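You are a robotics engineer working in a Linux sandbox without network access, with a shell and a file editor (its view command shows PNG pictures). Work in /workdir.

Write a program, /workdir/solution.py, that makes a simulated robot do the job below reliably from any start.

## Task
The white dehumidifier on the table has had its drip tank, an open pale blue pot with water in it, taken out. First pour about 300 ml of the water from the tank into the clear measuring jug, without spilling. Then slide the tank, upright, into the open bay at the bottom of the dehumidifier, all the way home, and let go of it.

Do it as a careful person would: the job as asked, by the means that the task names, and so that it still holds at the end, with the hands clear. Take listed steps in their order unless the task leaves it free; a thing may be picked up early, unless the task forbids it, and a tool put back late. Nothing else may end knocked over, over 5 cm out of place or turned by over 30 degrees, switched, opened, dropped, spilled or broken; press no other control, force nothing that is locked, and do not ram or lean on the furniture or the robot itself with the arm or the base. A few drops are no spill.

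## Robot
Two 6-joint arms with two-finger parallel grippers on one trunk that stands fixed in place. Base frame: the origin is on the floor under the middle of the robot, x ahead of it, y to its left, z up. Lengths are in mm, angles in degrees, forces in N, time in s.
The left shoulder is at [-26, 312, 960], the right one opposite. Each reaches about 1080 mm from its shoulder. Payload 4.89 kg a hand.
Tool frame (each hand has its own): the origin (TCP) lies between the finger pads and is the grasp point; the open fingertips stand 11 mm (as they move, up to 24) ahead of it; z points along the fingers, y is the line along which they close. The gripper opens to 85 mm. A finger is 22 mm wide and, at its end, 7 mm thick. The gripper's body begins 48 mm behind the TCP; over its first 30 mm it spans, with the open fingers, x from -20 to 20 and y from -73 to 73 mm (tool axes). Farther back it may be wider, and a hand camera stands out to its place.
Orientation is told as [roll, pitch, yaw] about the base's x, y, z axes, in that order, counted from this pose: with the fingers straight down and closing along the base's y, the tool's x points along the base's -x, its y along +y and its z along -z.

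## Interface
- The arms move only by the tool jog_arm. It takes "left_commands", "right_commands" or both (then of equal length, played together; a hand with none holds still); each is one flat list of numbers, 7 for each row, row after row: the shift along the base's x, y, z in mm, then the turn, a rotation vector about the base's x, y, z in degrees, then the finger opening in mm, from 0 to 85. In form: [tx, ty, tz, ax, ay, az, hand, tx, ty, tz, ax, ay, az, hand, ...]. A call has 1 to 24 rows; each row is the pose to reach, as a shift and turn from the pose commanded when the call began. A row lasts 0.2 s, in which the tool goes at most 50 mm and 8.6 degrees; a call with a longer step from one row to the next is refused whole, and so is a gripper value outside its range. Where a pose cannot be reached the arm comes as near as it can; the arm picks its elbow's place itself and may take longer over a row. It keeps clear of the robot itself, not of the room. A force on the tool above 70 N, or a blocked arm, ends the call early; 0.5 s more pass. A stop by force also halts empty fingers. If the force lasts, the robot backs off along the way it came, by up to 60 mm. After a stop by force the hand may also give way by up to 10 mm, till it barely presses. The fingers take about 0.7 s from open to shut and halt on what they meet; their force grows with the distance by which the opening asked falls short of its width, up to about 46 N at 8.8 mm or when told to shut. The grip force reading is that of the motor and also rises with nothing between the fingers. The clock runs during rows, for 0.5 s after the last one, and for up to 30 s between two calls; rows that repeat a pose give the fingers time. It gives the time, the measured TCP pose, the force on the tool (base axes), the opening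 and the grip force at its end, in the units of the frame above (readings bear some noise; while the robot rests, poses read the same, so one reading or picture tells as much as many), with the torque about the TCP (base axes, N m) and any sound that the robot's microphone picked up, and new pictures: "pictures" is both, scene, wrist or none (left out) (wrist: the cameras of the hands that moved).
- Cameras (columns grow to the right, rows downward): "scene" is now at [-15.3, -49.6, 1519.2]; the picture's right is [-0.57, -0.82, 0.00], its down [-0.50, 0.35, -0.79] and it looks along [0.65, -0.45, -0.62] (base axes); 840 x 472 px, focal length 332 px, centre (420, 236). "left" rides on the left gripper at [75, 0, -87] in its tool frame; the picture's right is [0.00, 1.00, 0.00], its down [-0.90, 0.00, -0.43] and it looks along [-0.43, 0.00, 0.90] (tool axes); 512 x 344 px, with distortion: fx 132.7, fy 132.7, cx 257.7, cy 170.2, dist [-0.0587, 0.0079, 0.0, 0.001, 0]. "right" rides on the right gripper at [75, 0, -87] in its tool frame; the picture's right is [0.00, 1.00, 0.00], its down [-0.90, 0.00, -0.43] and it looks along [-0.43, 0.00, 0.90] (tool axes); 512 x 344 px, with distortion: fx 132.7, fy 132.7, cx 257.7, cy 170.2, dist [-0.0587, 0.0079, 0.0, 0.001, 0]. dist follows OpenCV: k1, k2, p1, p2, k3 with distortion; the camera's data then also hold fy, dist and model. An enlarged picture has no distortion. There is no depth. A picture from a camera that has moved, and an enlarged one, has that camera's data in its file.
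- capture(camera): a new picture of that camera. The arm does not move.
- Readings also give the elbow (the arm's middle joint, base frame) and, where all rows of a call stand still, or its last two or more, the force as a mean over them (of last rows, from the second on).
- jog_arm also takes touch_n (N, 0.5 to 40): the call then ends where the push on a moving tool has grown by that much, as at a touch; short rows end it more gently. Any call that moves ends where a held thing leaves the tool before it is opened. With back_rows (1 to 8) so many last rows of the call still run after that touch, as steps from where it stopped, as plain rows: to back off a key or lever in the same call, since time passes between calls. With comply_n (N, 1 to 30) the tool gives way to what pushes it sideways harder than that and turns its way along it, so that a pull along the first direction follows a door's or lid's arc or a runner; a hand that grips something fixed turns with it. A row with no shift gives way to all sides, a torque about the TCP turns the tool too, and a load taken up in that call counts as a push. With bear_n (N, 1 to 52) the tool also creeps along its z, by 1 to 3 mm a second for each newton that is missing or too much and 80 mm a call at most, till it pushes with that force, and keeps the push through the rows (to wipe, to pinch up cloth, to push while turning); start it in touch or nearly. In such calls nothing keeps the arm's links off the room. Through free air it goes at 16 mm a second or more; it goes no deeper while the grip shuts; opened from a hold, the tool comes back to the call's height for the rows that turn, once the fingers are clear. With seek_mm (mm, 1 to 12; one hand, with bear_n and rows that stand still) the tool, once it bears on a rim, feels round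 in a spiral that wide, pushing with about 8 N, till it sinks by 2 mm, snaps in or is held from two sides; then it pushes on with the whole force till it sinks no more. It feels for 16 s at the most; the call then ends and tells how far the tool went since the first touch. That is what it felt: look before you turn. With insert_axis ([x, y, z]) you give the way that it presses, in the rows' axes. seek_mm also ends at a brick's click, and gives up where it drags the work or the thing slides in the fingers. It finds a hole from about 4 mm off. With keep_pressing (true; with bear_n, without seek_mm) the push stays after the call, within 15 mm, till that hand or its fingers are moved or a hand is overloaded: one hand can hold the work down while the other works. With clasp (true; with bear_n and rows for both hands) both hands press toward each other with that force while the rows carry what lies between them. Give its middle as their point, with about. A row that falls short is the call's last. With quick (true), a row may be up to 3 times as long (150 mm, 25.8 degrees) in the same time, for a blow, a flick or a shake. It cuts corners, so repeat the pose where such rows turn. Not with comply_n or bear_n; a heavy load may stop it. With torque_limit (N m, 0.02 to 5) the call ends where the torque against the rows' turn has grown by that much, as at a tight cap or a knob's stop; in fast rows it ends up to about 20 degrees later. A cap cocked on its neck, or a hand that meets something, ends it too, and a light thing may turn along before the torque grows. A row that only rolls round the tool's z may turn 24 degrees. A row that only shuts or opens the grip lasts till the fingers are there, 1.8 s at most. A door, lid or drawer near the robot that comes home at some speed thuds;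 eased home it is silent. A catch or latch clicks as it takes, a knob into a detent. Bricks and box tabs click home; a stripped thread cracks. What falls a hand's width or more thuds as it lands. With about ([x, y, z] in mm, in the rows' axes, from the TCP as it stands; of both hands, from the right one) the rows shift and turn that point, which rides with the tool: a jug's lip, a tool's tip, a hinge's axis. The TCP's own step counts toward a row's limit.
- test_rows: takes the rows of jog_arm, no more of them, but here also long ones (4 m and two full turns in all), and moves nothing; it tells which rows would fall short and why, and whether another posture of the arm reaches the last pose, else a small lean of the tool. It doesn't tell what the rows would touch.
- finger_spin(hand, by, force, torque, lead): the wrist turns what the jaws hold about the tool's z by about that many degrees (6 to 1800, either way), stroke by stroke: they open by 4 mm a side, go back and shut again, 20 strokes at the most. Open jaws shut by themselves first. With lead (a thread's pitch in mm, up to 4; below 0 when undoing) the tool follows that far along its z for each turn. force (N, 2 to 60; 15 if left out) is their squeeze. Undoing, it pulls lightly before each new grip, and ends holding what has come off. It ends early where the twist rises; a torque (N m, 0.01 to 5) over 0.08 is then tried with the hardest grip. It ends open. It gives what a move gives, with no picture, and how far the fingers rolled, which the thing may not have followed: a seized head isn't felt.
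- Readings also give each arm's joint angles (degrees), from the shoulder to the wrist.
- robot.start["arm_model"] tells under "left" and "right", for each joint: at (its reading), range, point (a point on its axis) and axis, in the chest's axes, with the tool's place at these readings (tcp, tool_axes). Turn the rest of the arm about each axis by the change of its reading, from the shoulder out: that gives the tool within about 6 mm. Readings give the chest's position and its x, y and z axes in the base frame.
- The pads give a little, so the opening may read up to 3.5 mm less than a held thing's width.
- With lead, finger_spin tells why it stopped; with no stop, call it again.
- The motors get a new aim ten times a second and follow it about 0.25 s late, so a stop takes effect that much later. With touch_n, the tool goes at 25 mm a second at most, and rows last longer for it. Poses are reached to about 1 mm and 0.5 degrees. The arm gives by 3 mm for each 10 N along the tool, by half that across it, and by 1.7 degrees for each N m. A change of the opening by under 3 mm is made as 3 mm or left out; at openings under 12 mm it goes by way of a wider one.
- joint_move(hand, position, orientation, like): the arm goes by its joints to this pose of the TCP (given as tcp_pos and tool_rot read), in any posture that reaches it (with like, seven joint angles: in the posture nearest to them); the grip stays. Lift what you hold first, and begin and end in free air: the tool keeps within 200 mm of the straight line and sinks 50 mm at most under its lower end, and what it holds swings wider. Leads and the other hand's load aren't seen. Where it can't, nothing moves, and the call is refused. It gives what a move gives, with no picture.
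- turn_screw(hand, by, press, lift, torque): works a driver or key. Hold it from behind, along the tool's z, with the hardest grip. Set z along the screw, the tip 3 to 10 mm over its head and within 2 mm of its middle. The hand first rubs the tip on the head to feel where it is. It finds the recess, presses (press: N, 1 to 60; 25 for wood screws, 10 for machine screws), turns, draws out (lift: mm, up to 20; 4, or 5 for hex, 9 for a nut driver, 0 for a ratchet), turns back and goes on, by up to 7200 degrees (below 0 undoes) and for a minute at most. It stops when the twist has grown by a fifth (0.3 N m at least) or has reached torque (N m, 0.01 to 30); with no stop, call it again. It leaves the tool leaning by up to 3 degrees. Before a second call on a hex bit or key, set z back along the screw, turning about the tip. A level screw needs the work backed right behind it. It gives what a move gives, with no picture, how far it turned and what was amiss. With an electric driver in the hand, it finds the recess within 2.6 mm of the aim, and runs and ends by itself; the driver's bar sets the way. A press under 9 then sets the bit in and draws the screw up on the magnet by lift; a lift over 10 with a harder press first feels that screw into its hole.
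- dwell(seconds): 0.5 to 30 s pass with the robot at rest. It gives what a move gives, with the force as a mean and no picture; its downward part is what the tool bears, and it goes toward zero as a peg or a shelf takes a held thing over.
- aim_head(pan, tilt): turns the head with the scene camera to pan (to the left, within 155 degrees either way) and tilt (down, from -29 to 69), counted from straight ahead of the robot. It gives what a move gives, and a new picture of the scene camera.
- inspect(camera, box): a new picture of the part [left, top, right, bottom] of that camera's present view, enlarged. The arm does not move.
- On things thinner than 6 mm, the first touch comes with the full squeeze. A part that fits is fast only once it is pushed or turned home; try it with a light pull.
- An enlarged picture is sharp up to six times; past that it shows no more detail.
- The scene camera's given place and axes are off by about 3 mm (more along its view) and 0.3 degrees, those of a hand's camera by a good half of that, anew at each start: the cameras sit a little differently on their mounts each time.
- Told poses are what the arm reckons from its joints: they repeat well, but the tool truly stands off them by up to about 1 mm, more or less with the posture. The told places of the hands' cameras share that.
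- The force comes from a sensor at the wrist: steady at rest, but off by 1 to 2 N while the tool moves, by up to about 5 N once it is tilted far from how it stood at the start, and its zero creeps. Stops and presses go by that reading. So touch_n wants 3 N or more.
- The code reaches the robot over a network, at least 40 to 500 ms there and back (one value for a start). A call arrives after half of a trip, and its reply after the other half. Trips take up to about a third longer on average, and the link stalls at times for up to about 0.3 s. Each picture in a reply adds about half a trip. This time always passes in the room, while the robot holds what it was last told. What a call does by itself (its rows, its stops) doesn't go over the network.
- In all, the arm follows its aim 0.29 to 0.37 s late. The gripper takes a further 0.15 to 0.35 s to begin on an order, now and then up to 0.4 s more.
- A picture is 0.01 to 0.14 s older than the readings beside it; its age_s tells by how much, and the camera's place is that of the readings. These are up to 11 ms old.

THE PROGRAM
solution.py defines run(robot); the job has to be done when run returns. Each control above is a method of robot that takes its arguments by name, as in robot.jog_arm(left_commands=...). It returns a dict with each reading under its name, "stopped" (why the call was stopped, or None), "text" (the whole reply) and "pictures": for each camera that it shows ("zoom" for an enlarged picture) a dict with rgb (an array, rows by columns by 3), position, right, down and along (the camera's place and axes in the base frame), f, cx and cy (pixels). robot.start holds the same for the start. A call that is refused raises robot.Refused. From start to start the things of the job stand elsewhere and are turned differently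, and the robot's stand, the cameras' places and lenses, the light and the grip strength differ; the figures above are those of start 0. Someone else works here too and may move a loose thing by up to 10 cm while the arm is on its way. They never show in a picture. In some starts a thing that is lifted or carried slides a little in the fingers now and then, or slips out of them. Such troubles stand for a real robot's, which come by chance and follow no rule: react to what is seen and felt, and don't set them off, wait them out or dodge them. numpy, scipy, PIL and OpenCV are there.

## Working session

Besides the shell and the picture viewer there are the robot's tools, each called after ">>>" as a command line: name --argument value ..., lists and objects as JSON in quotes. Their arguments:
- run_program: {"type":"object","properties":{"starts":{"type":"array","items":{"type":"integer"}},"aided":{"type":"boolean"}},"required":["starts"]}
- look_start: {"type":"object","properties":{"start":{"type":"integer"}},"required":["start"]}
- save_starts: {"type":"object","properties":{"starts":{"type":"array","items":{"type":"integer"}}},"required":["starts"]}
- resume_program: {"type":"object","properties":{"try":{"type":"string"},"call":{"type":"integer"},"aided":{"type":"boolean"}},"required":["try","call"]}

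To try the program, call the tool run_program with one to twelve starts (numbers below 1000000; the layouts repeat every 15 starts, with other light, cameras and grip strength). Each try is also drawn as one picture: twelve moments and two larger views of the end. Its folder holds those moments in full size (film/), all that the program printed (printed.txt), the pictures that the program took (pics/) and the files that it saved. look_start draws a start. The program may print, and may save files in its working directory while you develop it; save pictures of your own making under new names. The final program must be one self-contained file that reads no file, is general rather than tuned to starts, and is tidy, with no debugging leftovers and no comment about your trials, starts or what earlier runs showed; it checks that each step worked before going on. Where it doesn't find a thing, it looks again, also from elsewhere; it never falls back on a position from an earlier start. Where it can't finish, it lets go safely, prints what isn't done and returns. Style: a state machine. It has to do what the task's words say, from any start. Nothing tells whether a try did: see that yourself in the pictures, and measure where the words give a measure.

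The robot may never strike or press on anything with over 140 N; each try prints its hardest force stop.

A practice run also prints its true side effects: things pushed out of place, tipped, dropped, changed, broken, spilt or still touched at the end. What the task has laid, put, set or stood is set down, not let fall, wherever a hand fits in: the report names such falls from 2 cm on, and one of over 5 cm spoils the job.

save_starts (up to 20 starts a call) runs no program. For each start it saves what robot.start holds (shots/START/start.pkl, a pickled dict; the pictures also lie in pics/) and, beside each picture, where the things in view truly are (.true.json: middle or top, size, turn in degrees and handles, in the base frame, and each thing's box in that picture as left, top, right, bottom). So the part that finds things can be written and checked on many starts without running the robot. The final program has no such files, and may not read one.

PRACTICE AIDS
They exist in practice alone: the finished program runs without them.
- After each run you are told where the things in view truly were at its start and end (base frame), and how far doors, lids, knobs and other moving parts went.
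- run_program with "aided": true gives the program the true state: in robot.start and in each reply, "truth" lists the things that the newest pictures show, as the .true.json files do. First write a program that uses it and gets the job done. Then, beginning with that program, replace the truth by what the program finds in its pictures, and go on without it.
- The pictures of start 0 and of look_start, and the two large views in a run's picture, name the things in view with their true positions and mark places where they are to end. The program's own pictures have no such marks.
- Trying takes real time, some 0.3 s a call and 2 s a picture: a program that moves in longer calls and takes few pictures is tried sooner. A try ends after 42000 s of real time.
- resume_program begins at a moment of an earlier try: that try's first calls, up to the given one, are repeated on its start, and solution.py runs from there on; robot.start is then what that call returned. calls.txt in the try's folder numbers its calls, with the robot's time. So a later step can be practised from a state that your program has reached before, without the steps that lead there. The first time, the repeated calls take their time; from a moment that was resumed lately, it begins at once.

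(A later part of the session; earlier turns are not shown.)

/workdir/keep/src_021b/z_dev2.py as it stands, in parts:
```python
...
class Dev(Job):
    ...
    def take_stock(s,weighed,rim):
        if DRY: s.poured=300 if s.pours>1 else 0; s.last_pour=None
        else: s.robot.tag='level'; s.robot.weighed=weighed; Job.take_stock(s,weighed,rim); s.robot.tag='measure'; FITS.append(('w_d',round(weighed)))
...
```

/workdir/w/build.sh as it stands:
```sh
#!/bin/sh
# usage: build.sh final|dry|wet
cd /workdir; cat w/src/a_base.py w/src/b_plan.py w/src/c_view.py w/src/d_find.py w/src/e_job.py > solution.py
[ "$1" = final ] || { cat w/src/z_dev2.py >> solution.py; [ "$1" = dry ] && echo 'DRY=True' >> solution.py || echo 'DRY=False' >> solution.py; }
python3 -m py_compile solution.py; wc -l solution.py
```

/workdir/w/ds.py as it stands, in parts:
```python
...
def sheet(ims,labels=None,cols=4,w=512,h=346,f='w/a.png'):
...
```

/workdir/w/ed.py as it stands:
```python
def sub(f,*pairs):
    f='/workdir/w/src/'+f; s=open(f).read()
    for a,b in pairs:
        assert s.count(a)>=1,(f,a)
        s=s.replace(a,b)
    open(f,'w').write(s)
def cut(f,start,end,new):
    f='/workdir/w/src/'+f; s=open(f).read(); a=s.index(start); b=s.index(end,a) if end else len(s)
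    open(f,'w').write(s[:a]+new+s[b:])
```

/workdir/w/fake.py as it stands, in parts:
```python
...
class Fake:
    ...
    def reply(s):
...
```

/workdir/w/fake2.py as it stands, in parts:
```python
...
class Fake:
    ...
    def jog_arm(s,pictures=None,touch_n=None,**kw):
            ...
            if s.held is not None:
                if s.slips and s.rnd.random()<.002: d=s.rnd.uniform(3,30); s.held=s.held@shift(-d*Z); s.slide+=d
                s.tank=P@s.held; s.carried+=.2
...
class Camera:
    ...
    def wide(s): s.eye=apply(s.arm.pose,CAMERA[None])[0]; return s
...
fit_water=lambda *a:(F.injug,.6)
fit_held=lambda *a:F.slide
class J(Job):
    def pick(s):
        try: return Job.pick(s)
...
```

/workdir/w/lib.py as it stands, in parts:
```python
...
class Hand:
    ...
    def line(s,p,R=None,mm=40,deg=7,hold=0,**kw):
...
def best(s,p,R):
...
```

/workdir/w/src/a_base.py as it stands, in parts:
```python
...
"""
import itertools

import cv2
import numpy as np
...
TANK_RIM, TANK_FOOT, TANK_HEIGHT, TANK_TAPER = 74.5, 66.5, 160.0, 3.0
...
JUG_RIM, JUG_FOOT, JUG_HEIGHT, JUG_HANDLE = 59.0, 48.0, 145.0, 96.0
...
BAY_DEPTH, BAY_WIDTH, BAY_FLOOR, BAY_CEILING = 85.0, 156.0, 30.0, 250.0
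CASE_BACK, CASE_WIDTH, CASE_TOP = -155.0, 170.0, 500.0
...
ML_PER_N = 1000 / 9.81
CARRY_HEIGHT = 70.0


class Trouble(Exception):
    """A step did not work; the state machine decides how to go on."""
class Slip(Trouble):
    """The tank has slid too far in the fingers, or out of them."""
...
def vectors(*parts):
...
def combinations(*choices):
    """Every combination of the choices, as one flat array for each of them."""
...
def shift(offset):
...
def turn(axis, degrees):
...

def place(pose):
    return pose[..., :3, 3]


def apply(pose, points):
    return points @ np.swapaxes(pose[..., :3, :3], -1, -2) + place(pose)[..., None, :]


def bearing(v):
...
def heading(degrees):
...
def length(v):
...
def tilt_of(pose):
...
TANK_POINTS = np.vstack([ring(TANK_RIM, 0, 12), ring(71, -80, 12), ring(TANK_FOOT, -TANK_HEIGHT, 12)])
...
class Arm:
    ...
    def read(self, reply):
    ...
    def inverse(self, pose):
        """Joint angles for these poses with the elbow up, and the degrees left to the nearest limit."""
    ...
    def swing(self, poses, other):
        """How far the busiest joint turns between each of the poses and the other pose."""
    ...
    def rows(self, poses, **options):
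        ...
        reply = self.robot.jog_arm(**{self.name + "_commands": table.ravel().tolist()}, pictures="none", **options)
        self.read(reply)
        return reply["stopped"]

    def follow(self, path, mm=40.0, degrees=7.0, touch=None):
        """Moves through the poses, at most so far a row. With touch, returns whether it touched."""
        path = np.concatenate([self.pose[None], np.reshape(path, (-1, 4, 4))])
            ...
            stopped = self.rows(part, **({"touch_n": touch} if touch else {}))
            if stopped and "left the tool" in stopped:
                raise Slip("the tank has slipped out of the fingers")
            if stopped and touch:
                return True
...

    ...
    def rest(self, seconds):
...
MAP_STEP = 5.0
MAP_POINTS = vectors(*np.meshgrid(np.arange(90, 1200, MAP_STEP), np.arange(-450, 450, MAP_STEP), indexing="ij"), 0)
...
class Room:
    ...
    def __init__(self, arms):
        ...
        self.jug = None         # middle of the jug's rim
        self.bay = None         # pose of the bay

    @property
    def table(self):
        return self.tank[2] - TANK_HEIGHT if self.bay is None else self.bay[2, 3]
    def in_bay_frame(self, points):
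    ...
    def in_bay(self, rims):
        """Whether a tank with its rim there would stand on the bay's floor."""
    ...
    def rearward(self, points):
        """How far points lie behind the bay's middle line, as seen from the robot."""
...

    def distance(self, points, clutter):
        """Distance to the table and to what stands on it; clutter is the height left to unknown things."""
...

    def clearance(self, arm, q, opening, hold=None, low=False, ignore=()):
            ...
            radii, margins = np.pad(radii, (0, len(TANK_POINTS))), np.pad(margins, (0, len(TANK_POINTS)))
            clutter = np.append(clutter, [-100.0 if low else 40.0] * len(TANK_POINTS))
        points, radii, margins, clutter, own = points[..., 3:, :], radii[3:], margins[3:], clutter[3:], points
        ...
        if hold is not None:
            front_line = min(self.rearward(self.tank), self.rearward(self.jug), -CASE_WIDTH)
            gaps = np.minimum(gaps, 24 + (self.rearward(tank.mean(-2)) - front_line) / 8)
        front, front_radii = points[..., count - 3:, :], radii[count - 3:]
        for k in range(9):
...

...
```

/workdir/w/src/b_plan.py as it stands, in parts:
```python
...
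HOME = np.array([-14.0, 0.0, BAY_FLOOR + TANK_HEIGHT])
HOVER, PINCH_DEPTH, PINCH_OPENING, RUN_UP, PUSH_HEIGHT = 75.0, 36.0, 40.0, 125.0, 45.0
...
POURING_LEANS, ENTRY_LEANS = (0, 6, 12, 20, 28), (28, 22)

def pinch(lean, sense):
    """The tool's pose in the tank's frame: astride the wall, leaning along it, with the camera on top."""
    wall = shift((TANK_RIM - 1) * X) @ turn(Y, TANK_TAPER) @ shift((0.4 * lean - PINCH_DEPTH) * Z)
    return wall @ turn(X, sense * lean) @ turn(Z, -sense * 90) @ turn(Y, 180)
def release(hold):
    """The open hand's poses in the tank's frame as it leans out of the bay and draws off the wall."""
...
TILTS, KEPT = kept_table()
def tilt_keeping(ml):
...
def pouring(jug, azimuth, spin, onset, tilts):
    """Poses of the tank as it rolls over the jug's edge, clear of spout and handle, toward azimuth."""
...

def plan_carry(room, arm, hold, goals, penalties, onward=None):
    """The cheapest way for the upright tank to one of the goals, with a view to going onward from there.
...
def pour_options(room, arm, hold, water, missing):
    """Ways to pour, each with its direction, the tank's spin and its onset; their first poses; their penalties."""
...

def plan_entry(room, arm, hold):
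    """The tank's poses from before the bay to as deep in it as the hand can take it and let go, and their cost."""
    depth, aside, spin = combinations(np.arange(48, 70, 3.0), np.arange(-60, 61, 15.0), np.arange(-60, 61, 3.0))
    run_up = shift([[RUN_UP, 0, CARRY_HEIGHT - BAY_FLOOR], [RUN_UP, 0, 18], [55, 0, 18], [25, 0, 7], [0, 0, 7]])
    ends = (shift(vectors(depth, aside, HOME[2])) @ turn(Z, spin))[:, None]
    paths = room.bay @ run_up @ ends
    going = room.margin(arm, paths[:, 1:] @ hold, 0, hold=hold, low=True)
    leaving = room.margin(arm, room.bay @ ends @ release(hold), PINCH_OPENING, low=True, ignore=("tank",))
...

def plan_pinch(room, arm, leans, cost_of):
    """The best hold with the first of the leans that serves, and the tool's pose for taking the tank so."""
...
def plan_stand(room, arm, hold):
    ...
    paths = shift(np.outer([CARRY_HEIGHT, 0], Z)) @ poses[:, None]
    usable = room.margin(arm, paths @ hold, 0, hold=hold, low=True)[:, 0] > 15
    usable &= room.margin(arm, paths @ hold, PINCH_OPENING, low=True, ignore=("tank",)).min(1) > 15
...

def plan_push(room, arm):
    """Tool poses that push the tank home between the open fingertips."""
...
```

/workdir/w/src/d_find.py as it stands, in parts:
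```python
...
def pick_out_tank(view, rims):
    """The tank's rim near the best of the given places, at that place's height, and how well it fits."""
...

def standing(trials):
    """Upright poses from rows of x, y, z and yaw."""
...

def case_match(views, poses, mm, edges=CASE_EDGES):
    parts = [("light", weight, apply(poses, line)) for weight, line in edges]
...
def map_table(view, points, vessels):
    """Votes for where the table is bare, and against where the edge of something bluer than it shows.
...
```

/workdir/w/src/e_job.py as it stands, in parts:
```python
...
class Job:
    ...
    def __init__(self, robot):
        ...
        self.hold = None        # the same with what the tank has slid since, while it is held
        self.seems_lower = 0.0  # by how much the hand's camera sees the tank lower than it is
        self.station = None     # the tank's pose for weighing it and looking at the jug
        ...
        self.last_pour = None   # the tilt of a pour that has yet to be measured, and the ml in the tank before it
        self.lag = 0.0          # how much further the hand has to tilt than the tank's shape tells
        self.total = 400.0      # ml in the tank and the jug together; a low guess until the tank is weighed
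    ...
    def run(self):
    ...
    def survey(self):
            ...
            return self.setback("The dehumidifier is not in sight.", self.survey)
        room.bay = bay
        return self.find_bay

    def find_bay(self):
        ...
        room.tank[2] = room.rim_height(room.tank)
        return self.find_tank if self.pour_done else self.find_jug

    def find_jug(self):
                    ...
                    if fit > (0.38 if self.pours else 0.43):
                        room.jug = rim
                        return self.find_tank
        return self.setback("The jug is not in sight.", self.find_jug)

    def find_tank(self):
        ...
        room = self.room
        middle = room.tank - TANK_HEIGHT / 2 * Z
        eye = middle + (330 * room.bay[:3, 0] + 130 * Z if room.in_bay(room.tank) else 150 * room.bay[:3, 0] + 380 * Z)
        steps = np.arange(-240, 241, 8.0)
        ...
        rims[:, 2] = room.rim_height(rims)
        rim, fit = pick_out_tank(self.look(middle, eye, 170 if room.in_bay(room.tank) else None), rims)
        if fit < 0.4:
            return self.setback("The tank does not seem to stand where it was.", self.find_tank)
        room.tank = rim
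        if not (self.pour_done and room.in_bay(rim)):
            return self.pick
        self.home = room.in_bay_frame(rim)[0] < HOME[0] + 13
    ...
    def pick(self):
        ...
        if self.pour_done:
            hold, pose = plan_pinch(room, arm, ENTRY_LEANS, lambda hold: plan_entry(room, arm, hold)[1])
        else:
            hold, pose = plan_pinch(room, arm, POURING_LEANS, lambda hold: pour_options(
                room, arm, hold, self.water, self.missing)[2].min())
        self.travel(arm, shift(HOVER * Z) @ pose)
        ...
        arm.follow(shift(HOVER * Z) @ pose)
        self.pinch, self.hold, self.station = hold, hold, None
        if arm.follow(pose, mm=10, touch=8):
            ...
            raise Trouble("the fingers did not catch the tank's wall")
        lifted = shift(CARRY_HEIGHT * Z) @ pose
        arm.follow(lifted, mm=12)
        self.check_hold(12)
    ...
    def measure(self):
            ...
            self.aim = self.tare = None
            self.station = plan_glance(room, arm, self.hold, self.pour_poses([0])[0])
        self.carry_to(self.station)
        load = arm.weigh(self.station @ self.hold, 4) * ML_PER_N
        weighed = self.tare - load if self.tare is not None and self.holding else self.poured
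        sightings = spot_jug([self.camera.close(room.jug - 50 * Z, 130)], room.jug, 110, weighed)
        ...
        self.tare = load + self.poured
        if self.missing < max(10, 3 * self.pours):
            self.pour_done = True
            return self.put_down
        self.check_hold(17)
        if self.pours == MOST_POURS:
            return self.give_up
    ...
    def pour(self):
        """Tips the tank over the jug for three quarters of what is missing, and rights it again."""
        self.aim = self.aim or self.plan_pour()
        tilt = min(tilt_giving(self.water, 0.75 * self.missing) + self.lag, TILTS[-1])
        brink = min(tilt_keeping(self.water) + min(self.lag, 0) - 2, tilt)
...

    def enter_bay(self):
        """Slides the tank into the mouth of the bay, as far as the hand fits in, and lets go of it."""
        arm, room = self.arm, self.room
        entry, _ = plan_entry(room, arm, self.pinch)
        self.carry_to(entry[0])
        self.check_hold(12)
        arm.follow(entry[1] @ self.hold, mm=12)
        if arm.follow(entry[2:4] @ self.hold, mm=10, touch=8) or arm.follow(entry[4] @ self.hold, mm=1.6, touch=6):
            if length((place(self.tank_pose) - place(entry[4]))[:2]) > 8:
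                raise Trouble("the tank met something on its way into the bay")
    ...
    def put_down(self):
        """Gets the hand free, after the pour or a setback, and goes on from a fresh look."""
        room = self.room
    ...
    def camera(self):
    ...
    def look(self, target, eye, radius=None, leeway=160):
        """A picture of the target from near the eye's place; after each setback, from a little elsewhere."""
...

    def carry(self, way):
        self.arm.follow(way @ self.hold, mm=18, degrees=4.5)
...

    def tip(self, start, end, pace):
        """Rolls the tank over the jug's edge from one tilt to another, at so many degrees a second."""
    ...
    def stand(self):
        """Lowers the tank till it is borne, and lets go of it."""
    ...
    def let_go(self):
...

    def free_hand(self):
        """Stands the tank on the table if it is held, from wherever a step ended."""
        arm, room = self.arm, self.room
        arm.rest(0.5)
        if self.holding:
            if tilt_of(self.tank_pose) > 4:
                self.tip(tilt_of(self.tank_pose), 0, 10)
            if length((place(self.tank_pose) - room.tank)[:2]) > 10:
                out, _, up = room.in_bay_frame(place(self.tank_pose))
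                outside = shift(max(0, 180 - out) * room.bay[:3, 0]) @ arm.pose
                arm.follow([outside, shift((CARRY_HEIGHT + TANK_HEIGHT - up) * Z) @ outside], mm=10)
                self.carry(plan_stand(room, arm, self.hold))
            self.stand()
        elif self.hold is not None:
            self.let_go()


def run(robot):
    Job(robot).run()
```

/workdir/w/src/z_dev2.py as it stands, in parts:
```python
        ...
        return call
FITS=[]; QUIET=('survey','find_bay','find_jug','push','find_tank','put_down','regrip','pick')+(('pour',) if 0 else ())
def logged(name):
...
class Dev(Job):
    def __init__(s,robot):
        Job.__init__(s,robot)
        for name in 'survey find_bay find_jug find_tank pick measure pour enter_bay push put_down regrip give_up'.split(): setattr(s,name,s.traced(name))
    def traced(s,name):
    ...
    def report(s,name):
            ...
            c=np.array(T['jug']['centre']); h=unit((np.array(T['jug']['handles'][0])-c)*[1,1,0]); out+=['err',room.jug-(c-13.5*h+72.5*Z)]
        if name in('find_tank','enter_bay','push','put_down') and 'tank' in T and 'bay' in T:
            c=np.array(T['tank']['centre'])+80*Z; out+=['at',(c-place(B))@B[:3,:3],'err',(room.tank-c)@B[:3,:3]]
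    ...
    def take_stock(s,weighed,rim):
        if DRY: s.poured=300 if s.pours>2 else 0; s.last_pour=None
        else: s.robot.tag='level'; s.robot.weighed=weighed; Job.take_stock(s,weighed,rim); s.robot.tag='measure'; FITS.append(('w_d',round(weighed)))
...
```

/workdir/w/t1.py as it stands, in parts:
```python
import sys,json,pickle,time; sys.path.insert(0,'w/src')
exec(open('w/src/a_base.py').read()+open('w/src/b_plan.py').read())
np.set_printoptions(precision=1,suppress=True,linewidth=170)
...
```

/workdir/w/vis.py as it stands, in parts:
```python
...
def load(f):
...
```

```bash
cd /workdir && cat > w/t.py <<'E'
exec(open('w/ed.py').read())
sub('a_base.py',
('''CARRY_HEIGHT = 70.0
''','''
# The tank is carried low over the bare table, where a slip does least harm, and higher over anything else.
LOW_CARRY, HIGH_CARRY = 40.0, 70.0
'''),
('''        self.read(reply)
        return reply["stopped"]
''','''        self.read(reply)
        if "left the tool" in (reply["stopped"] or ""):
            raise Slip("the tank has slipped out of the fingers")
        return reply["stopped"]
'''),
('''            if stopped and "left the tool" in stopped:
                raise Slip("the tank has slipped out of the fingers")
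''',''),
('''        self.bay = None         # pose of the bay
''','''        self.bay = None         # pose of the bay
        self.votes = None       # for each point of the map, above 0 where the table seemed bare
        self.spaces = None      # for each point of the map, how far the bare table reaches round it
'''),
('''    def distance(self, points, clutter):''','''    def inward(self, points):
        """How far points lie behind the foremost thing on the table; the table is sure to reach that far."""
        return self.rearward(points) - min(self.rearward(self.tank), self.rearward(self.jug), -CASE_WIDTH)

    def chart(self, votes):
        """Adds to the map. Where the tank stands, nothing else does."""
        points = apply(self.bay, MAP_POINTS)
        self.votes = np.where(length((points - self.tank)[..., :2]) < TANK_RIM + 10, 3, self.votes + votes)
        bare = (self.votes > 0) & (self.inward(points) > -TANK_RIM - 15)
        self.spaces = MAP_STEP * distance_transform_edt(np.pad(bare[1:-1, 1:-1], 1))

    def space(self, points):
        """The gap that a tank standing under each point would leave to the end of the bare table."""
        cells = (self.in_bay_frame(points) - MAP_POINTS[0, 0])[..., :2] / MAP_STEP
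        return map_coordinates(self.spaces, cells.reshape(-1, 2).T, order=1).reshape(cells.shape[:-1]) - TANK_FOOT

    def carried(self, poses):
        """The upright tank's poses, raised or lowered to the height at which it is carried there."""
        height = np.interp(self.space(place(poses)), [0, 18], [HIGH_CARRY, LOW_CARRY])
        return shift(np.multiply.outer(self.table + TANK_HEIGHT + height - place(poses)[..., 2], Z)) @ poses

    def distance(self, points, clutter):'''),
('''            front_line = min(self.rearward(self.tank), self.rearward(self.jug), -CASE_WIDTH)
            gaps = np.minimum(gaps, 24 + (self.rearward(tank.mean(-2)) - front_line) / 8)
''','''            gaps = np.minimum(gaps, 24 + self.inward(tank.mean(-2)) / 8)
'''),
('''            clutter = np.append(clutter, [-100.0 if low else 40.0] * len(TANK_POINTS))''','''            clutter = np.append(clutter, [-100.0] * len(TANK_POINTS))'''))
cut('b_plan.py','def plan_carry(','def plan_entry(','''def table_grid(room):
    """Poses of the carried tank all over the table, turned every way."""
    out, aside, spin = combinations(np.arange(180, 1200, 30.0), np.arange(-360, 361, 30.0), np.arange(0, 360, 10.0))
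    return room.carried(room.bay @ shift(vectors(out, aside, 0)) @ turn(Z, spin))


def hazard(room, poses):
    """How bad a place it would be for the tank to slip: 0 over the bare table, up to 8 over other things."""
    return np.maximum(0, 14 - room.space(place(poses))) / 10


def plan_carry(room, arm, hold, start, goals, penalties=0.0, onward=None):
    """The cheapest way for the upright tank to one of the goals, with a view to going onward from there.

    Costs are in steps of 30 mm or 10 degrees.
    """
    grid = table_grid(room)
    margin = room.margin(arm, (grid @ hold)[:, None], 0, hold=hold)[:, 0]
    poses = np.concatenate([[start, start if onward is None else onward], goals, grid[margin > 8]])
    toll = 1 + hazard(room, poses) + np.append(np.zeros(2 + len(goals)), np.maximum(0, 25 - margin[margin > 8]) / 4)
    features = np.column_stack([place(poses)[:, :2] / 30, arm.inverse(poses @ hold)[0][:, 5] / 10])
    a, b = cKDTree(features).query_pairs(2.0, output_type="ndarray").T
    graph = coo_matrix(((length(features[a] - features[b]) + 1e-3) * (toll[a] + toll[b]) / 2, (a, b)),
                       (len(poses),) * 2)
    costs, previous = dijkstra(graph, directed=False, indices=[0, 1], return_predecessors=True)
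    total = penalties + (costs[0] + np.minimum(costs[1], 500))[2:2 + len(goals)]
    if not np.isfinite(total).any():
        raise Trouble("found no free path for the tank")
    nodes = [2 + np.argmin(total)]
    while nodes[-1]:
        nodes.append(previous[0, nodes[-1]])
    way = poses[nodes[::-1]]
    states = np.column_stack([place(way), np.unwrap(bearing(way[:, :3, 0]), period=360)])
    states = uniform_filter1d(np.repeat(np.pad(states, ((1, 1), (0, 0)), "edge"), 3, 0), 9, axis=0, mode="nearest")
    return Route(nodes[0] - 2, total.min(), np.concatenate([room.carried(standing(states)), way[-1:]]))


def plan_pour(room, arm, hold, start, water, missing):
    """The best way to pour (its direction, the tank's spin and the tilt at which water runs), and the route there."""
    azimuth, aside = combinations(np.arange(0, 360, 7.5), [0, 15, -15, 30, -30])
    aims = vectors(azimuth, aside - 180, tilt_keeping(water))
    tilts = np.linspace(0, min(TILTS[-1], tilt_keeping(water - missing) + 8), 10)
    paths = pouring(room.jug, aims[:, :1], aims[:, 1:2], tilt_keeping(water), tilts)
    margin = room.margin(arm, paths @ hold, 0, hold=hold, ignore=("jug",)).min(1)
    usable, penalties = margin > 10, 3 * np.maximum(0, 24 - margin) + 2 * np.abs(aside) + 8 * hazard(room, paths[:, 0])
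    if not usable.any():
        raise Trouble("found no way to pour")
    route = plan_carry(room, arm, hold, start, paths[usable, 0], penalties[usable])
    return tuple(aims[usable][route.goal]), route


def plan_glance(room, arm, hold, start, onward):
    """A pose of the tank with the pinch toward the jug, so that the carrying hand's camera sees all of the jug."""
    azimuth, aside, away = combinations(np.arange(0, 360, 7.5), [0, 10, 20], [300, 270])
    poses = room.carried(shift(room.jug - away[:, None] * heading(azimuth))
                         @ turn(Z, azimuth - np.sign(hold[1, 0]) * aside))
    usable = room.margin(arm, (poses @ hold)[:, None], 0, hold=hold)[:, 0] > 15
    penalties = (300 - away) / 5 + np.abs(aside - 5) / 2 + 8 * hazard(room, poses)
    return plan_carry(room, arm, hold, start, poses[usable], penalties[usable], onward).way[-1]


''')
sub('b_plan.py',('CARRY_HEIGHT - BAY_FLOOR], [RUN_UP, 0, 18]','18]'),('paths[:, 1:] @ hold, 0, hold=hold, low=True','paths @ hold, 0, hold=hold, low=True'),
('''

def pinch(lean''','''
# A way for the carried tank: which of the goals it leads to, its cost, and the tank's poses on it.
Route = namedtuple("Route", "goal cost way")


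def pinch(lean'''))
sub('a_base.py',('import itertools\n','import itertools\nfrom collections import namedtuple\n'),('''def place(pose):''','''def standing(states):
    """Upright poses from rows of x, y, z and yaw."""
    return shift(states[..., :3]) @ turn(Z, states[..., 3])


def place(pose):'''))
cut('d_find.py','def standing(','def case_match(','')
E
python3 w/t.py; cat >> w/wd.py <<'E'
MAPS=pickle.load(open('w/maps.pkl','rb'))
E
cat > w/t.py <<'E'
exec(open('w/wd.py').read())
for i in range(15):
    room,arm0=world(i); room.votes=0; room.chart(MAPS[6]); out=[]
    for arm in room.arms:
        s=''
        for lean in POURING_LEANS:
            c=[]
            for sense in (1,-1):
                hold=pinch(lean,sense)
                poses = shift(room.tank) @ turn(Z, np.arange(0, 360, 5.0))
                m=room.margin(arm,shift(np.outer([HOVER + 8, 0], Z))@(poses@hold)[:,None],40,ignore=('tank',)).min(1)
                if m.max()<15: c.append('x'); continue
                try: aim,r=plan_pour(room,arm,hold,room.carried(poses[np.argmax(m)]),400,300); c.append(f'{r.cost:.0f}'+'!'*int(hazard(room,r.way).max()>2))
                except Trouble: c.append('-')
            s+=' '+'/'.join(c)
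        if s.strip(' x/'): out.append(arm.name[0]+'*'*(arm is arm0)+s)
    print(i,room.in_bay_frame(room.jug)[:2].round(),' | '.join(out),flush=True)
E
python3 w/t.py
```

```text
0 [ 652. -169.] r* x/x 120!/78! 102/55 70/62 48/64
1 [ 779. -152.] r* 22/160! 21/153! 19/143! 25/110! 26/82!
2 [ 628. -147.] r* 69!/89! 107!/76 74/66 55/55 34/54
3 [ 455. -206.] r* 29/35 40/43 44/47 78/77 160!/129!
4 [ 728. -211.] r* 35/218! 40/231! 35/239! 43/228! 42/243!
5 [ 610. -156.] r* 52/50 85!/43 105!/36 67/48 39/50
6 [ 728. -154.] r* 26/123 25/94 26/266! 39/259! 30/201!
7 [ 686. -182.] r* 112!/117! 96/113 70/106 54/94 43/97
8 [ 574. -202.] r* 20/51 46/27 42/56 61!/49 50/37
9 [ 495. -232.] l* 49/23 37/55 32/54 34/79 40/91
10 [ 737. -140.] r* 24/142! 26/146 30/131 36/181! 40/141!
11 [ 708. -124.] l* 452!/398! 438!/210! 456!/149! 464!/133! 379!/130!
12 [ 676. -201.] r* 95!/98! 115!/84 102!/93 69/90! 48/90!
13 [ 393. -159.] r* 95/96 125/56 152/50 164/52 85/46
14 [ 540. -212.] r* 88!/143! 69/122! 52/137! 39/124! 40/92!
```

```bash
cd /workdir && cat > w/r1.py <<'E'
exec(open('w/wd.py').read()); exec(open('w/ds.py').read().split("if __name")[0])
ims=[];L=[]
def px(room,p): l=room.in_bay_frame(p); return (int((l[0]-90)/2.5),int((450-l[1])/2.5))
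for i in range(15):
    room,arm=world(i); room.votes=0; room.chart(MAPS[6]); best=[]
    for lean in POURING_LEANS:
        if best and min(b[0] for b in best)<2.5*lean+25: break
        for sense in (1,-1):
            hold=pinch(lean,sense)
            poses = shift(room.tank) @ turn(Z, np.arange(0, 360, 5.0))
            m=room.margin(arm,shift(np.outer([HOVER + 8, 0], Z))@(poses@hold)[:,None],40,ignore=('tank',)).min(1)
            if m.max()<15: continue
            st=room.carried(poses[np.argmax(m)])
            try: aim,r=plan_pour(room,arm,hold,st,400,300); best.append((r.cost+2.5*lean,lean,hold,aim,r,st))
            except Trouble: pass
    c,lean,hold,aim,r,st=min(best,key=lambda b:b[0]); g=plan_glance(room,arm,hold,st,r.way[-1])
    im=np.dstack([np.clip(room.spaces*2+60*(room.spaces>0),0,255).astype(np.uint8)]*3).transpose(1,0,2)[::-1]; im=cv2.resize(np.ascontiguousarray(im),None,fx=2,fy=2)
    cv2.circle(im,px(room,room.jug),24,(0,160,255),2)
    for a,b,col in((st,g,(0,160,0)),(g,r.way[-1],(255,0,0))):
        w=plan_carry(room,arm,hold,a,b[None]).way
        for P in w: cv2.circle(im,px(room,place(P)),1,col,-1); im[px(room,place(P@hold))[::-1]]=col
        cv2.circle(im,px(room,place(b)),27,col,1); cv2.line(im,px(room,place(b)),px(room,place(b@hold)),col,2)
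    ims.append(im); L.append(f'{i} {arm.name} lean{lean} aside{aim[1]+180:.0f} c{c:.0f} pan{room.in_bay_frame(arm.pan)[:2].round()}')
sheet(ims,L,cols=4,w=444,h=360)
E
python3 w/r1.py
```

```text
(no output)
```

View /workdir/w/a.png

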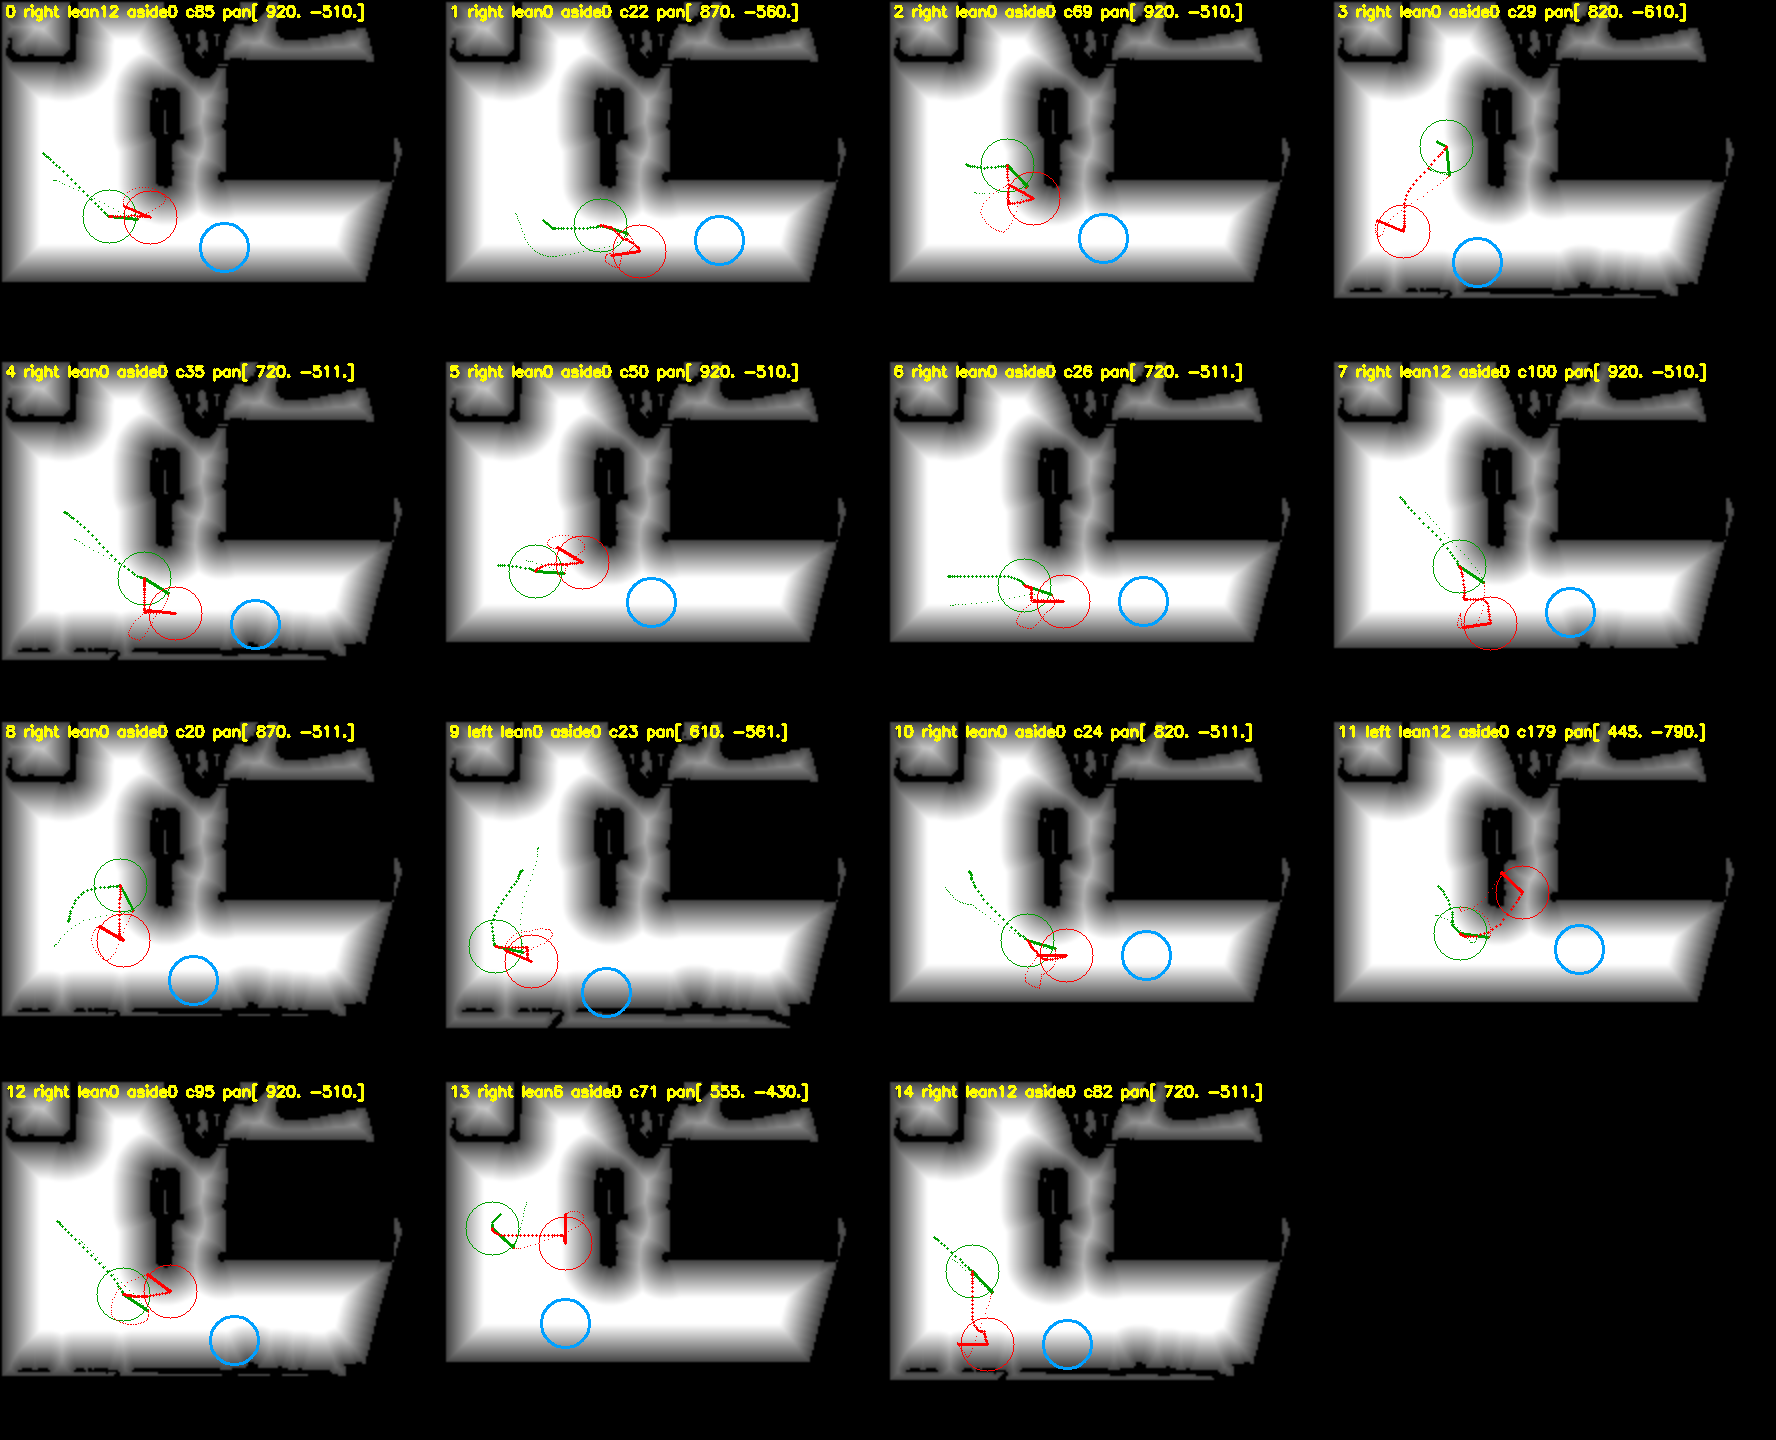

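```bash
cd /workdir && cat > w/t.py <<'E'
exec(open('w/ed.py').read())
sub('a_base.py',('''def apply(pose, points):''','''def at_height(poses, z):
    return shift(np.multiply.outer(z - place(poses)[..., 2], Z)) @ poses


def apply(pose, points):'''),
('''        return shift(np.multiply.outer(self.table + TANK_HEIGHT + height - place(poses)[..., 2], Z)) @ poses
''','''        return at_height(poses, self.table + TANK_HEIGHT + height)
'''))
cut('b_plan.py','def plan_pinch(','def plan_push(','''def plan_pinch(room, arm, leans, errand):
    """The best hold for an errand, and the tool's pose for taking the tank so. The first lean is the favourite.

    For a hold and a pose of the lifted tank, the errand tells where the tank goes first and what it all costs.
    """
    tanks = shift(room.tank) @ turn(Z, np.arange(0, 360, 5.0))
    least, best = np.inf, None
    for lean, sense in itertools.product(leans, (1, -1)):
        hold, handicap = pinch(lean, sense), 3 * abs(lean - leans[0])
        paths = shift(np.outer([HOVER + 8, 0], Z)) @ tanks[:, None] @ hold
        margin = room.margin(arm, paths, PINCH_OPENING, ignore=("tank",)).min(1)
        usable, penalties = margin > 15, 0.03 * arm.swing(tanks @ hold, arm.pose) + np.maximum(0, 35 - margin)
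        if usable.any() and handicap + 20 < least:
            with suppress(Trouble):
                goal, cost = errand(hold, room.carried(tanks[np.argmax(margin)]))
                route = plan_carry(room, arm, hold, goal, tanks[usable], penalties[usable])
                if cost + route.cost + handicap < least:
                    least, best = cost + route.cost + handicap, (hold, tanks[usable][route.goal] @ hold)
    if best is None:
        raise Trouble("found no way to take the tank")
    return best


def plan_stand(room, arm, hold, start, near):
    """The way for the held tank to a bare place near the given one, where the hand has room to leave it."""
    poses = table_grid(room)
    poses = poses[room.space(place(poses)) > 8]
    leaving = at_height((poses @ hold)[:, None], room.table + TANK_HEIGHT - PINCH_DEPTH + np.array([0, HOVER + 8]))
    poses = poses[room.margin(arm, leaving, PINCH_OPENING, ignore=("tank",)).min(1) > 15]
    poses = poses[room.margin(arm, (poses @ hold)[:, None], 0, hold=hold)[:, 0] > 15]
    return plan_carry(room, arm, hold, start, poses, length((place(poses) - near)[:, :2]) / 8).way


''')
sub('a_base.py',('from collections import namedtuple\n','from collections import namedtuple\nfrom contextlib import suppress\n'))
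sub('e_job.py',
('''        self.lag = 0.0          # how much further the hand has to tilt than the tank's shape tells''','''        self.lag = 1.6          # how much further the hand has to tilt than the tank's shape tells, as the pads give'''),
('''        room.bay = bay
        return self.find_bay
''','''        room.bay, room.votes = bay, 0.0
        return self.find_bay
'''),
('''        return self.find_tank if self.pour_done else self.find_jug''','''        return self.find_tank if self.pour_done and room.jug is not None else self.find_jug'''),
('''                        room.jug = rim
                        return''','''                        room.jug = rim
                        self.chart(views)
                        return'''),
('''        rim, fit = pick_out_tank(self.look(middle, eye, 170 if room.in_bay(room.tank) else None), rims)
''','''        view = self.look(middle, eye, 170 if inside else None)
        rim, fit = pick_out_tank(view, rims)
'''),
('''        middle = room.tank - TANK_HEIGHT / 2 * Z
        eye = middle + (330 * room.bay[:3, 0] + 130 * Z if room.in_bay(room.tank) else''','''        middle, inside = room.tank - TANK_HEIGHT / 2 * Z, room.in_bay(room.tank)
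        eye = middle + (330 * room.bay[:3, 0] + 130 * Z if inside else'''),
('''        room.tank = rim
        if not (self.pour_done''','''        room.tank = rim
        self.chart([] if inside else [view])
        if not (self.pour_done'''),
('''lambda hold: plan_entry(room, arm, hold)[1])''','''lambda hold, _: plan_entry(room, arm, hold))'''),
('''lambda hold: pour_options(
                room, arm, hold, self.water, self.missing)[2].min())''','''self.plan_pouring)'''),
('''        lifted = shift(CARRY_HEIGHT * Z) @ pose
        arm.follow(lifted, mm=12)''','''        lifted = shift(LOW_CARRY * Z) @ pose
        arm.follow(lifted, mm=8)'''),
('''self.station = plan_glance(room, arm, self.hold, self.pour_poses([0])[0])''','''self.station, _ = self.plan_pouring(self.hold, self.tank_pose)'''),
('''        self.carry_to(self.station)
''','''        self.carry_to(self.station)
        self.check_hold(35)
'''),
('''        if self.missing < max(10, 3 * self.pours):
            self.pour_done = True
            return self.put_down
        self.check_hold(17)
''','''        if self.missing < max(12, 4 * self.pours):
            self.pour_done = True
            return self.carry_back
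        if self.slide > 17:
            raise Slip("the tank sits too low in the fingers for pouring")
'''),
('for three quarters of what is missing,','for most of what is missing,'),
('0.75 * self.missing','self.missing * (1 - self.missing / 2000)'),
('''        self.aim = self.aim or self.plan_pour()
''','''        self.aim = self.aim or plan_pour(self.room, self.arm, self.hold, self.tank_pose, self.water, self.missing)[0]
'''),
('''    def enter_bay(self):''','''    def carry_back(self):
        """Stands the tank before the bay, so that it can be taken with a pinch that fits in."""
        before_bay = apply(self.room.bay, np.array([[280.0, 0, 0]]))[0]
        self.carry(plan_stand(self.room, self.arm, self.hold, self.tank_pose, before_bay))
        self.stand()
        return self.find_bay

    def enter_bay(self):'''),
('''        entry, _ = plan_entry(room, arm, self.pinch)
''','''        entry = entry_from(room, plan_entry(room, arm, self.pinch)[0])
'''),
('''        arm.follow(entry[1] @ self.hold, mm=12)
        if arm.follow(entry[2:4] @ self.hold, mm=10, touch=8) or arm.follow(entry[4] @ self.hold, mm=1.6, touch=6):
            if length((place(self.tank_pose) - place(entry[4]))[:2]) > 8:''','''        if arm.follow(entry[:3] @ self.hold, mm=10, touch=8) or arm.follow(entry[3] @ self.hold, mm=1.6, touch=6):
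            if length((place(self.tank_pose) - place(entry[3]))[:2]) > 8:'''),
('Gets the hand free, after the pour or a setback, and','Gets the hand free after a setback, and'),
('''        self.seems_lower = 0.0''','''        self.slide = 0.0        # how far it has slid
        self.seems_lower = 0.0'''),
('self.pinch, self.hold, self.station = hold, hold, None','self.pinch, self.hold, self.slide, self.station = hold, hold, 0.0, None'),
)
cut('e_job.py','    def carry(self, way):','    def tip(self','''    def chart(self, views):
        room = self.room
        vessels = [(room.tank, TANK_RIM), (room.jug, JUG_RIM)]
        room.chart(sum(map_table(view, apply(room.bay, MAP_POINTS), vessels) for view in views))

    def carry(self, way):
        """Carries the tank along the way, making sure of the hold before it passes over anything."""
        first, *rest = np.split(way, 1 + np.flatnonzero(np.diff(np.sign(self.room.space(place(way)) - 5)) < 0)[:1])
        self.arm.follow(first @ self.hold, mm=18, degrees=4.5)
        for leg in rest:
            self.check_hold(30)
            self.arm.follow(leg @ self.hold, mm=18, degrees=4.5)

    def carry_to(self, pose):
        self.carry(plan_carry(self.room, self.arm, self.hold, self.tank_pose, [pose]).way)

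    def check_hold(self, most):
        """Sees how the tank sits in the fingers; it may have slid down by at most so much."""
        if not self.holding:
            raise Slip("the tank is no longer in the hand")
        self.slide = fit_held(self.camera.wide(), self.arm.pose @ np.linalg.inv(self.pinch)) - self.seems_lower
        self.hold = shift(max(0, self.slide - 2) * Z) @ self.pinch
        if self.slide > most:
            raise Slip(f"the tank has slid {self.slide:.0f} mm in the fingers")

    def plan_pouring(self, hold, start):
        """The station for looking at the jug between the pours, and the cost of pouring with this hold."""
        _, route = plan_pour(self.room, self.arm, hold, start, self.water, self.missing)
        return plan_glance(self.room, self.arm, hold, start, route.way[-1]), route.cost

    def pour_poses(self, tilts):
        return pouring(self.room.jug, *self.aim, tilts)

''')
cut('e_job.py','    def free_hand(self):','def run(robot)','''    def free_hand(self):
        """Stands the tank on the nearest bare table if it is held; one that is all but out is not carried on."""
        arm, room = self.arm, self.room
        arm.rest(0.5)
        if self.holding:
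            if self.aim and tilt_of(self.tank_pose) > 4:
                self.tip(tilt_of(self.tank_pose), 0, 10)
            out = room.in_bay_frame(place(self.tank_pose))[0]
            arm.follow(shift(max(0, 175 - out) * room.bay[:3, 0]) @ arm.pose, mm=10)
            if room.space(place(self.tank_pose)) < 0 and self.slide < 50:
                with suppress(Trouble):
                    self.carry(plan_stand(room, arm, self.pinch, self.tank_pose, place(self.tank_pose)))
        if self.holding:
            self.stand()
        elif self.hold is not None:
            self.let_go()


''')
cut('b_plan.py','def plan_entry(','def plan_pinch(','''def entry_from(room, start):
    """The tank's poses as it goes from the start before the bay straight into it, just above its floor."""
    steps = np.array([[0, 0, 0], [55 - RUN_UP, 0, 0], [25 - RUN_UP, 0, -11], [-RUN_UP, 0, -11]])
    return shift(steps @ room.bay[:3, :3].T) @ start


def plan_entry(room, arm, hold):
    """The start from which the hand can take the tank deepest into the bay and let go of it, and its cost."""
    depth, aside, spin = combinations(np.arange(48, 70, 3.0), np.arange(-60, 61, 15.0), np.arange(-60, 61, 3.0))
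    starts = room.bay @ standing(vectors(depth + RUN_UP, aside, HOME[2] + 18, spin))
    paths = entry_from(room, starts[:, None])
    going = room.margin(arm, paths @ hold, 0, hold=hold, low=True).min(1)
    leaving = at_height(paths[:, -1:], room.table + HOME[2]) @ release(hold)
    leaving = room.margin(arm, leaving, PINCH_OPENING, low=True, ignore=("tank",)).min(1)
    costs = 3 * depth + 0.45 * np.abs(aside) - 3.9 * np.minimum(leaving, 10)
    usable = np.minimum(going, leaving) >= 5
    if not usable.any():
        raise Trouble("found no way into the bay")
    return starts[usable][np.argmin(costs[usable])], costs[usable].min()


''')
E
python3 w/t.py; python3 - <<'E'
s=open('w/fake2.py').read()
s=s.replace("fit_held=lambda *a:F.slide\n","fit_held=lambda *a:F.slide\nmap_table=lambda *a:MAPS[6]\n")
s=s.replace("s.rnd.random()<.002","s.rnd.random()<.004")
open('w/fake2.py','w').write(s)
E
(python3 w/fake2.py 0 > w/f0.txt 2>&1 &  python3 w/fake2.py 1 > w/f1.txt 2>&1; wait); cat w/f0.txt w/f1.txt
```

```text
Still running in the background as job /tmp/bash_jobs.1000/dc8e8ec406eb (pid 3775).
```

```bash
cd /workdir && sleep 120; cat w/f0.txt w/f1.txt
```

```text
0 0 t263 held119 cpu70 jug299 lean-12 aside0 lean28 OK 
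0 1 t247 held119 cpu37 jug299 lean-0 aside0 lean28 OK 
0 2 t249 held120 cpu59 jug299 lean-0 aside0 lean28 OK 
0 3 t249 held114 cpu36 jug299 lean-0 aside0 lean28 OK 
0 4 t247 held118 cpu59 jug299 lean-0 aside0 lean-28 OK 
0 5 t248 held118 cpu59 jug299 lean-0 aside0 lean28 OK 
0 6 t251 held120 cpu59 jug299 lean-0 aside0 lean-28 OK 
0 7 t246 held115 cpu84 jug299 lean12 aside0 lean28 OK 
0 8 t246 held119 cpu42 jug299 lean-0 aside0 lean28 OK 
0 9 t260 held119 cpu55 jug299 lean0 aside0 lean28 OK 
0 10 t244 held117 cpu64 jug299 lean-0 aside0 lean28 OK 
0 11 t254 held120 cpu57 jug299 lean-12 aside0 lean28 OK 
1 0 t244 held115 cpu48 jug299 lean-0 aside0 lean28 OK 
1 1 t248 held119 cpu48 jug299 lean-0 aside0 lean28 OK 
1 2 t253 held119 cpu37 jug299 lean-0 aside0 lean28 OK 
1 3 t237 held109 cpu74 jug299 lean-0 aside15 lean28 OK 
1 4 t247 held117 cpu59 jug299 lean-0 aside0 lean-28 OK 
1 5 t270 held123 cpu64 jug299 lean-0 aside0 lean28 pick: the tank has slid 16 mm in the fingers lean28 OK 
1 6 t315 held156 cpu108 jug299 lean-0 aside0 pour: the tank has slid 30 mm in the fingers lean-0 lean-28 OK 
1 7 t246 held119 cpu61 jug299 lean6 aside0 lean28 OK 
1 8 t237 held113 cpu53 jug299 lean-0 aside0 lean28 OK 
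1 9 t278 held119 cpu59 jug299 lean-0 aside0 lean28 enter_bay: the tank met something on its way into the bay lean28 OK 
1 10 t244 held118 cpu50 jug299 lean-0 aside0 lean28 OK 
```

```bash
cd /workdir && sleep 100; tail -n 4 w/f0.txt w/f1.txt; cat > w/t.py <<'E'
exec(open('w/ed.py').read())
sub('z_dev2.py',('pour enter_bay push put_down regrip give_up','pour carry_back enter_bay push put_down regrip give_up'),("'put_down','regrip','pick')","'put_down','regrip','pick','carry_back')"),('s.pours>2','s.pours>1'),("('find_tank','enter_bay','push','put_down') and","('find_tank','enter_bay','push','put_down','regrip','carry_back') and"))
E
python3 w/t.py; sh w/build.sh dry
```

```text
==> w/f0.txt <==
0 9 t260 held119 cpu55 jug299 lean0 aside0 lean28 OK 
0 10 t244 held117 cpu64 jug299 lean-0 aside0 lean28 OK 
0 11 t254 held120 cpu57 jug299 lean-12 aside0 lean28 OK 
0 12 t257 held125 cpu100 jug299 lean-0 aside0 lean28 OK 

==> w/f1.txt <==
1 8 t237 held113 cpu53 jug299 lean-0 aside0 lean28 OK 
1 9 t278 held119 cpu59 jug299 lean-0 aside0 lean28 enter_bay: the tank met something on its way into the bay lean28 OK 
1 10 t244 held118 cpu50 jug299 lean-0 aside0 lean28 OK 
1 11 t301 held129 cpu96 jug299 lean-28 aside0 measure: the tank sits too low in the fingers for pouring lean-28 lean28 OK 
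1442 solution.py
```

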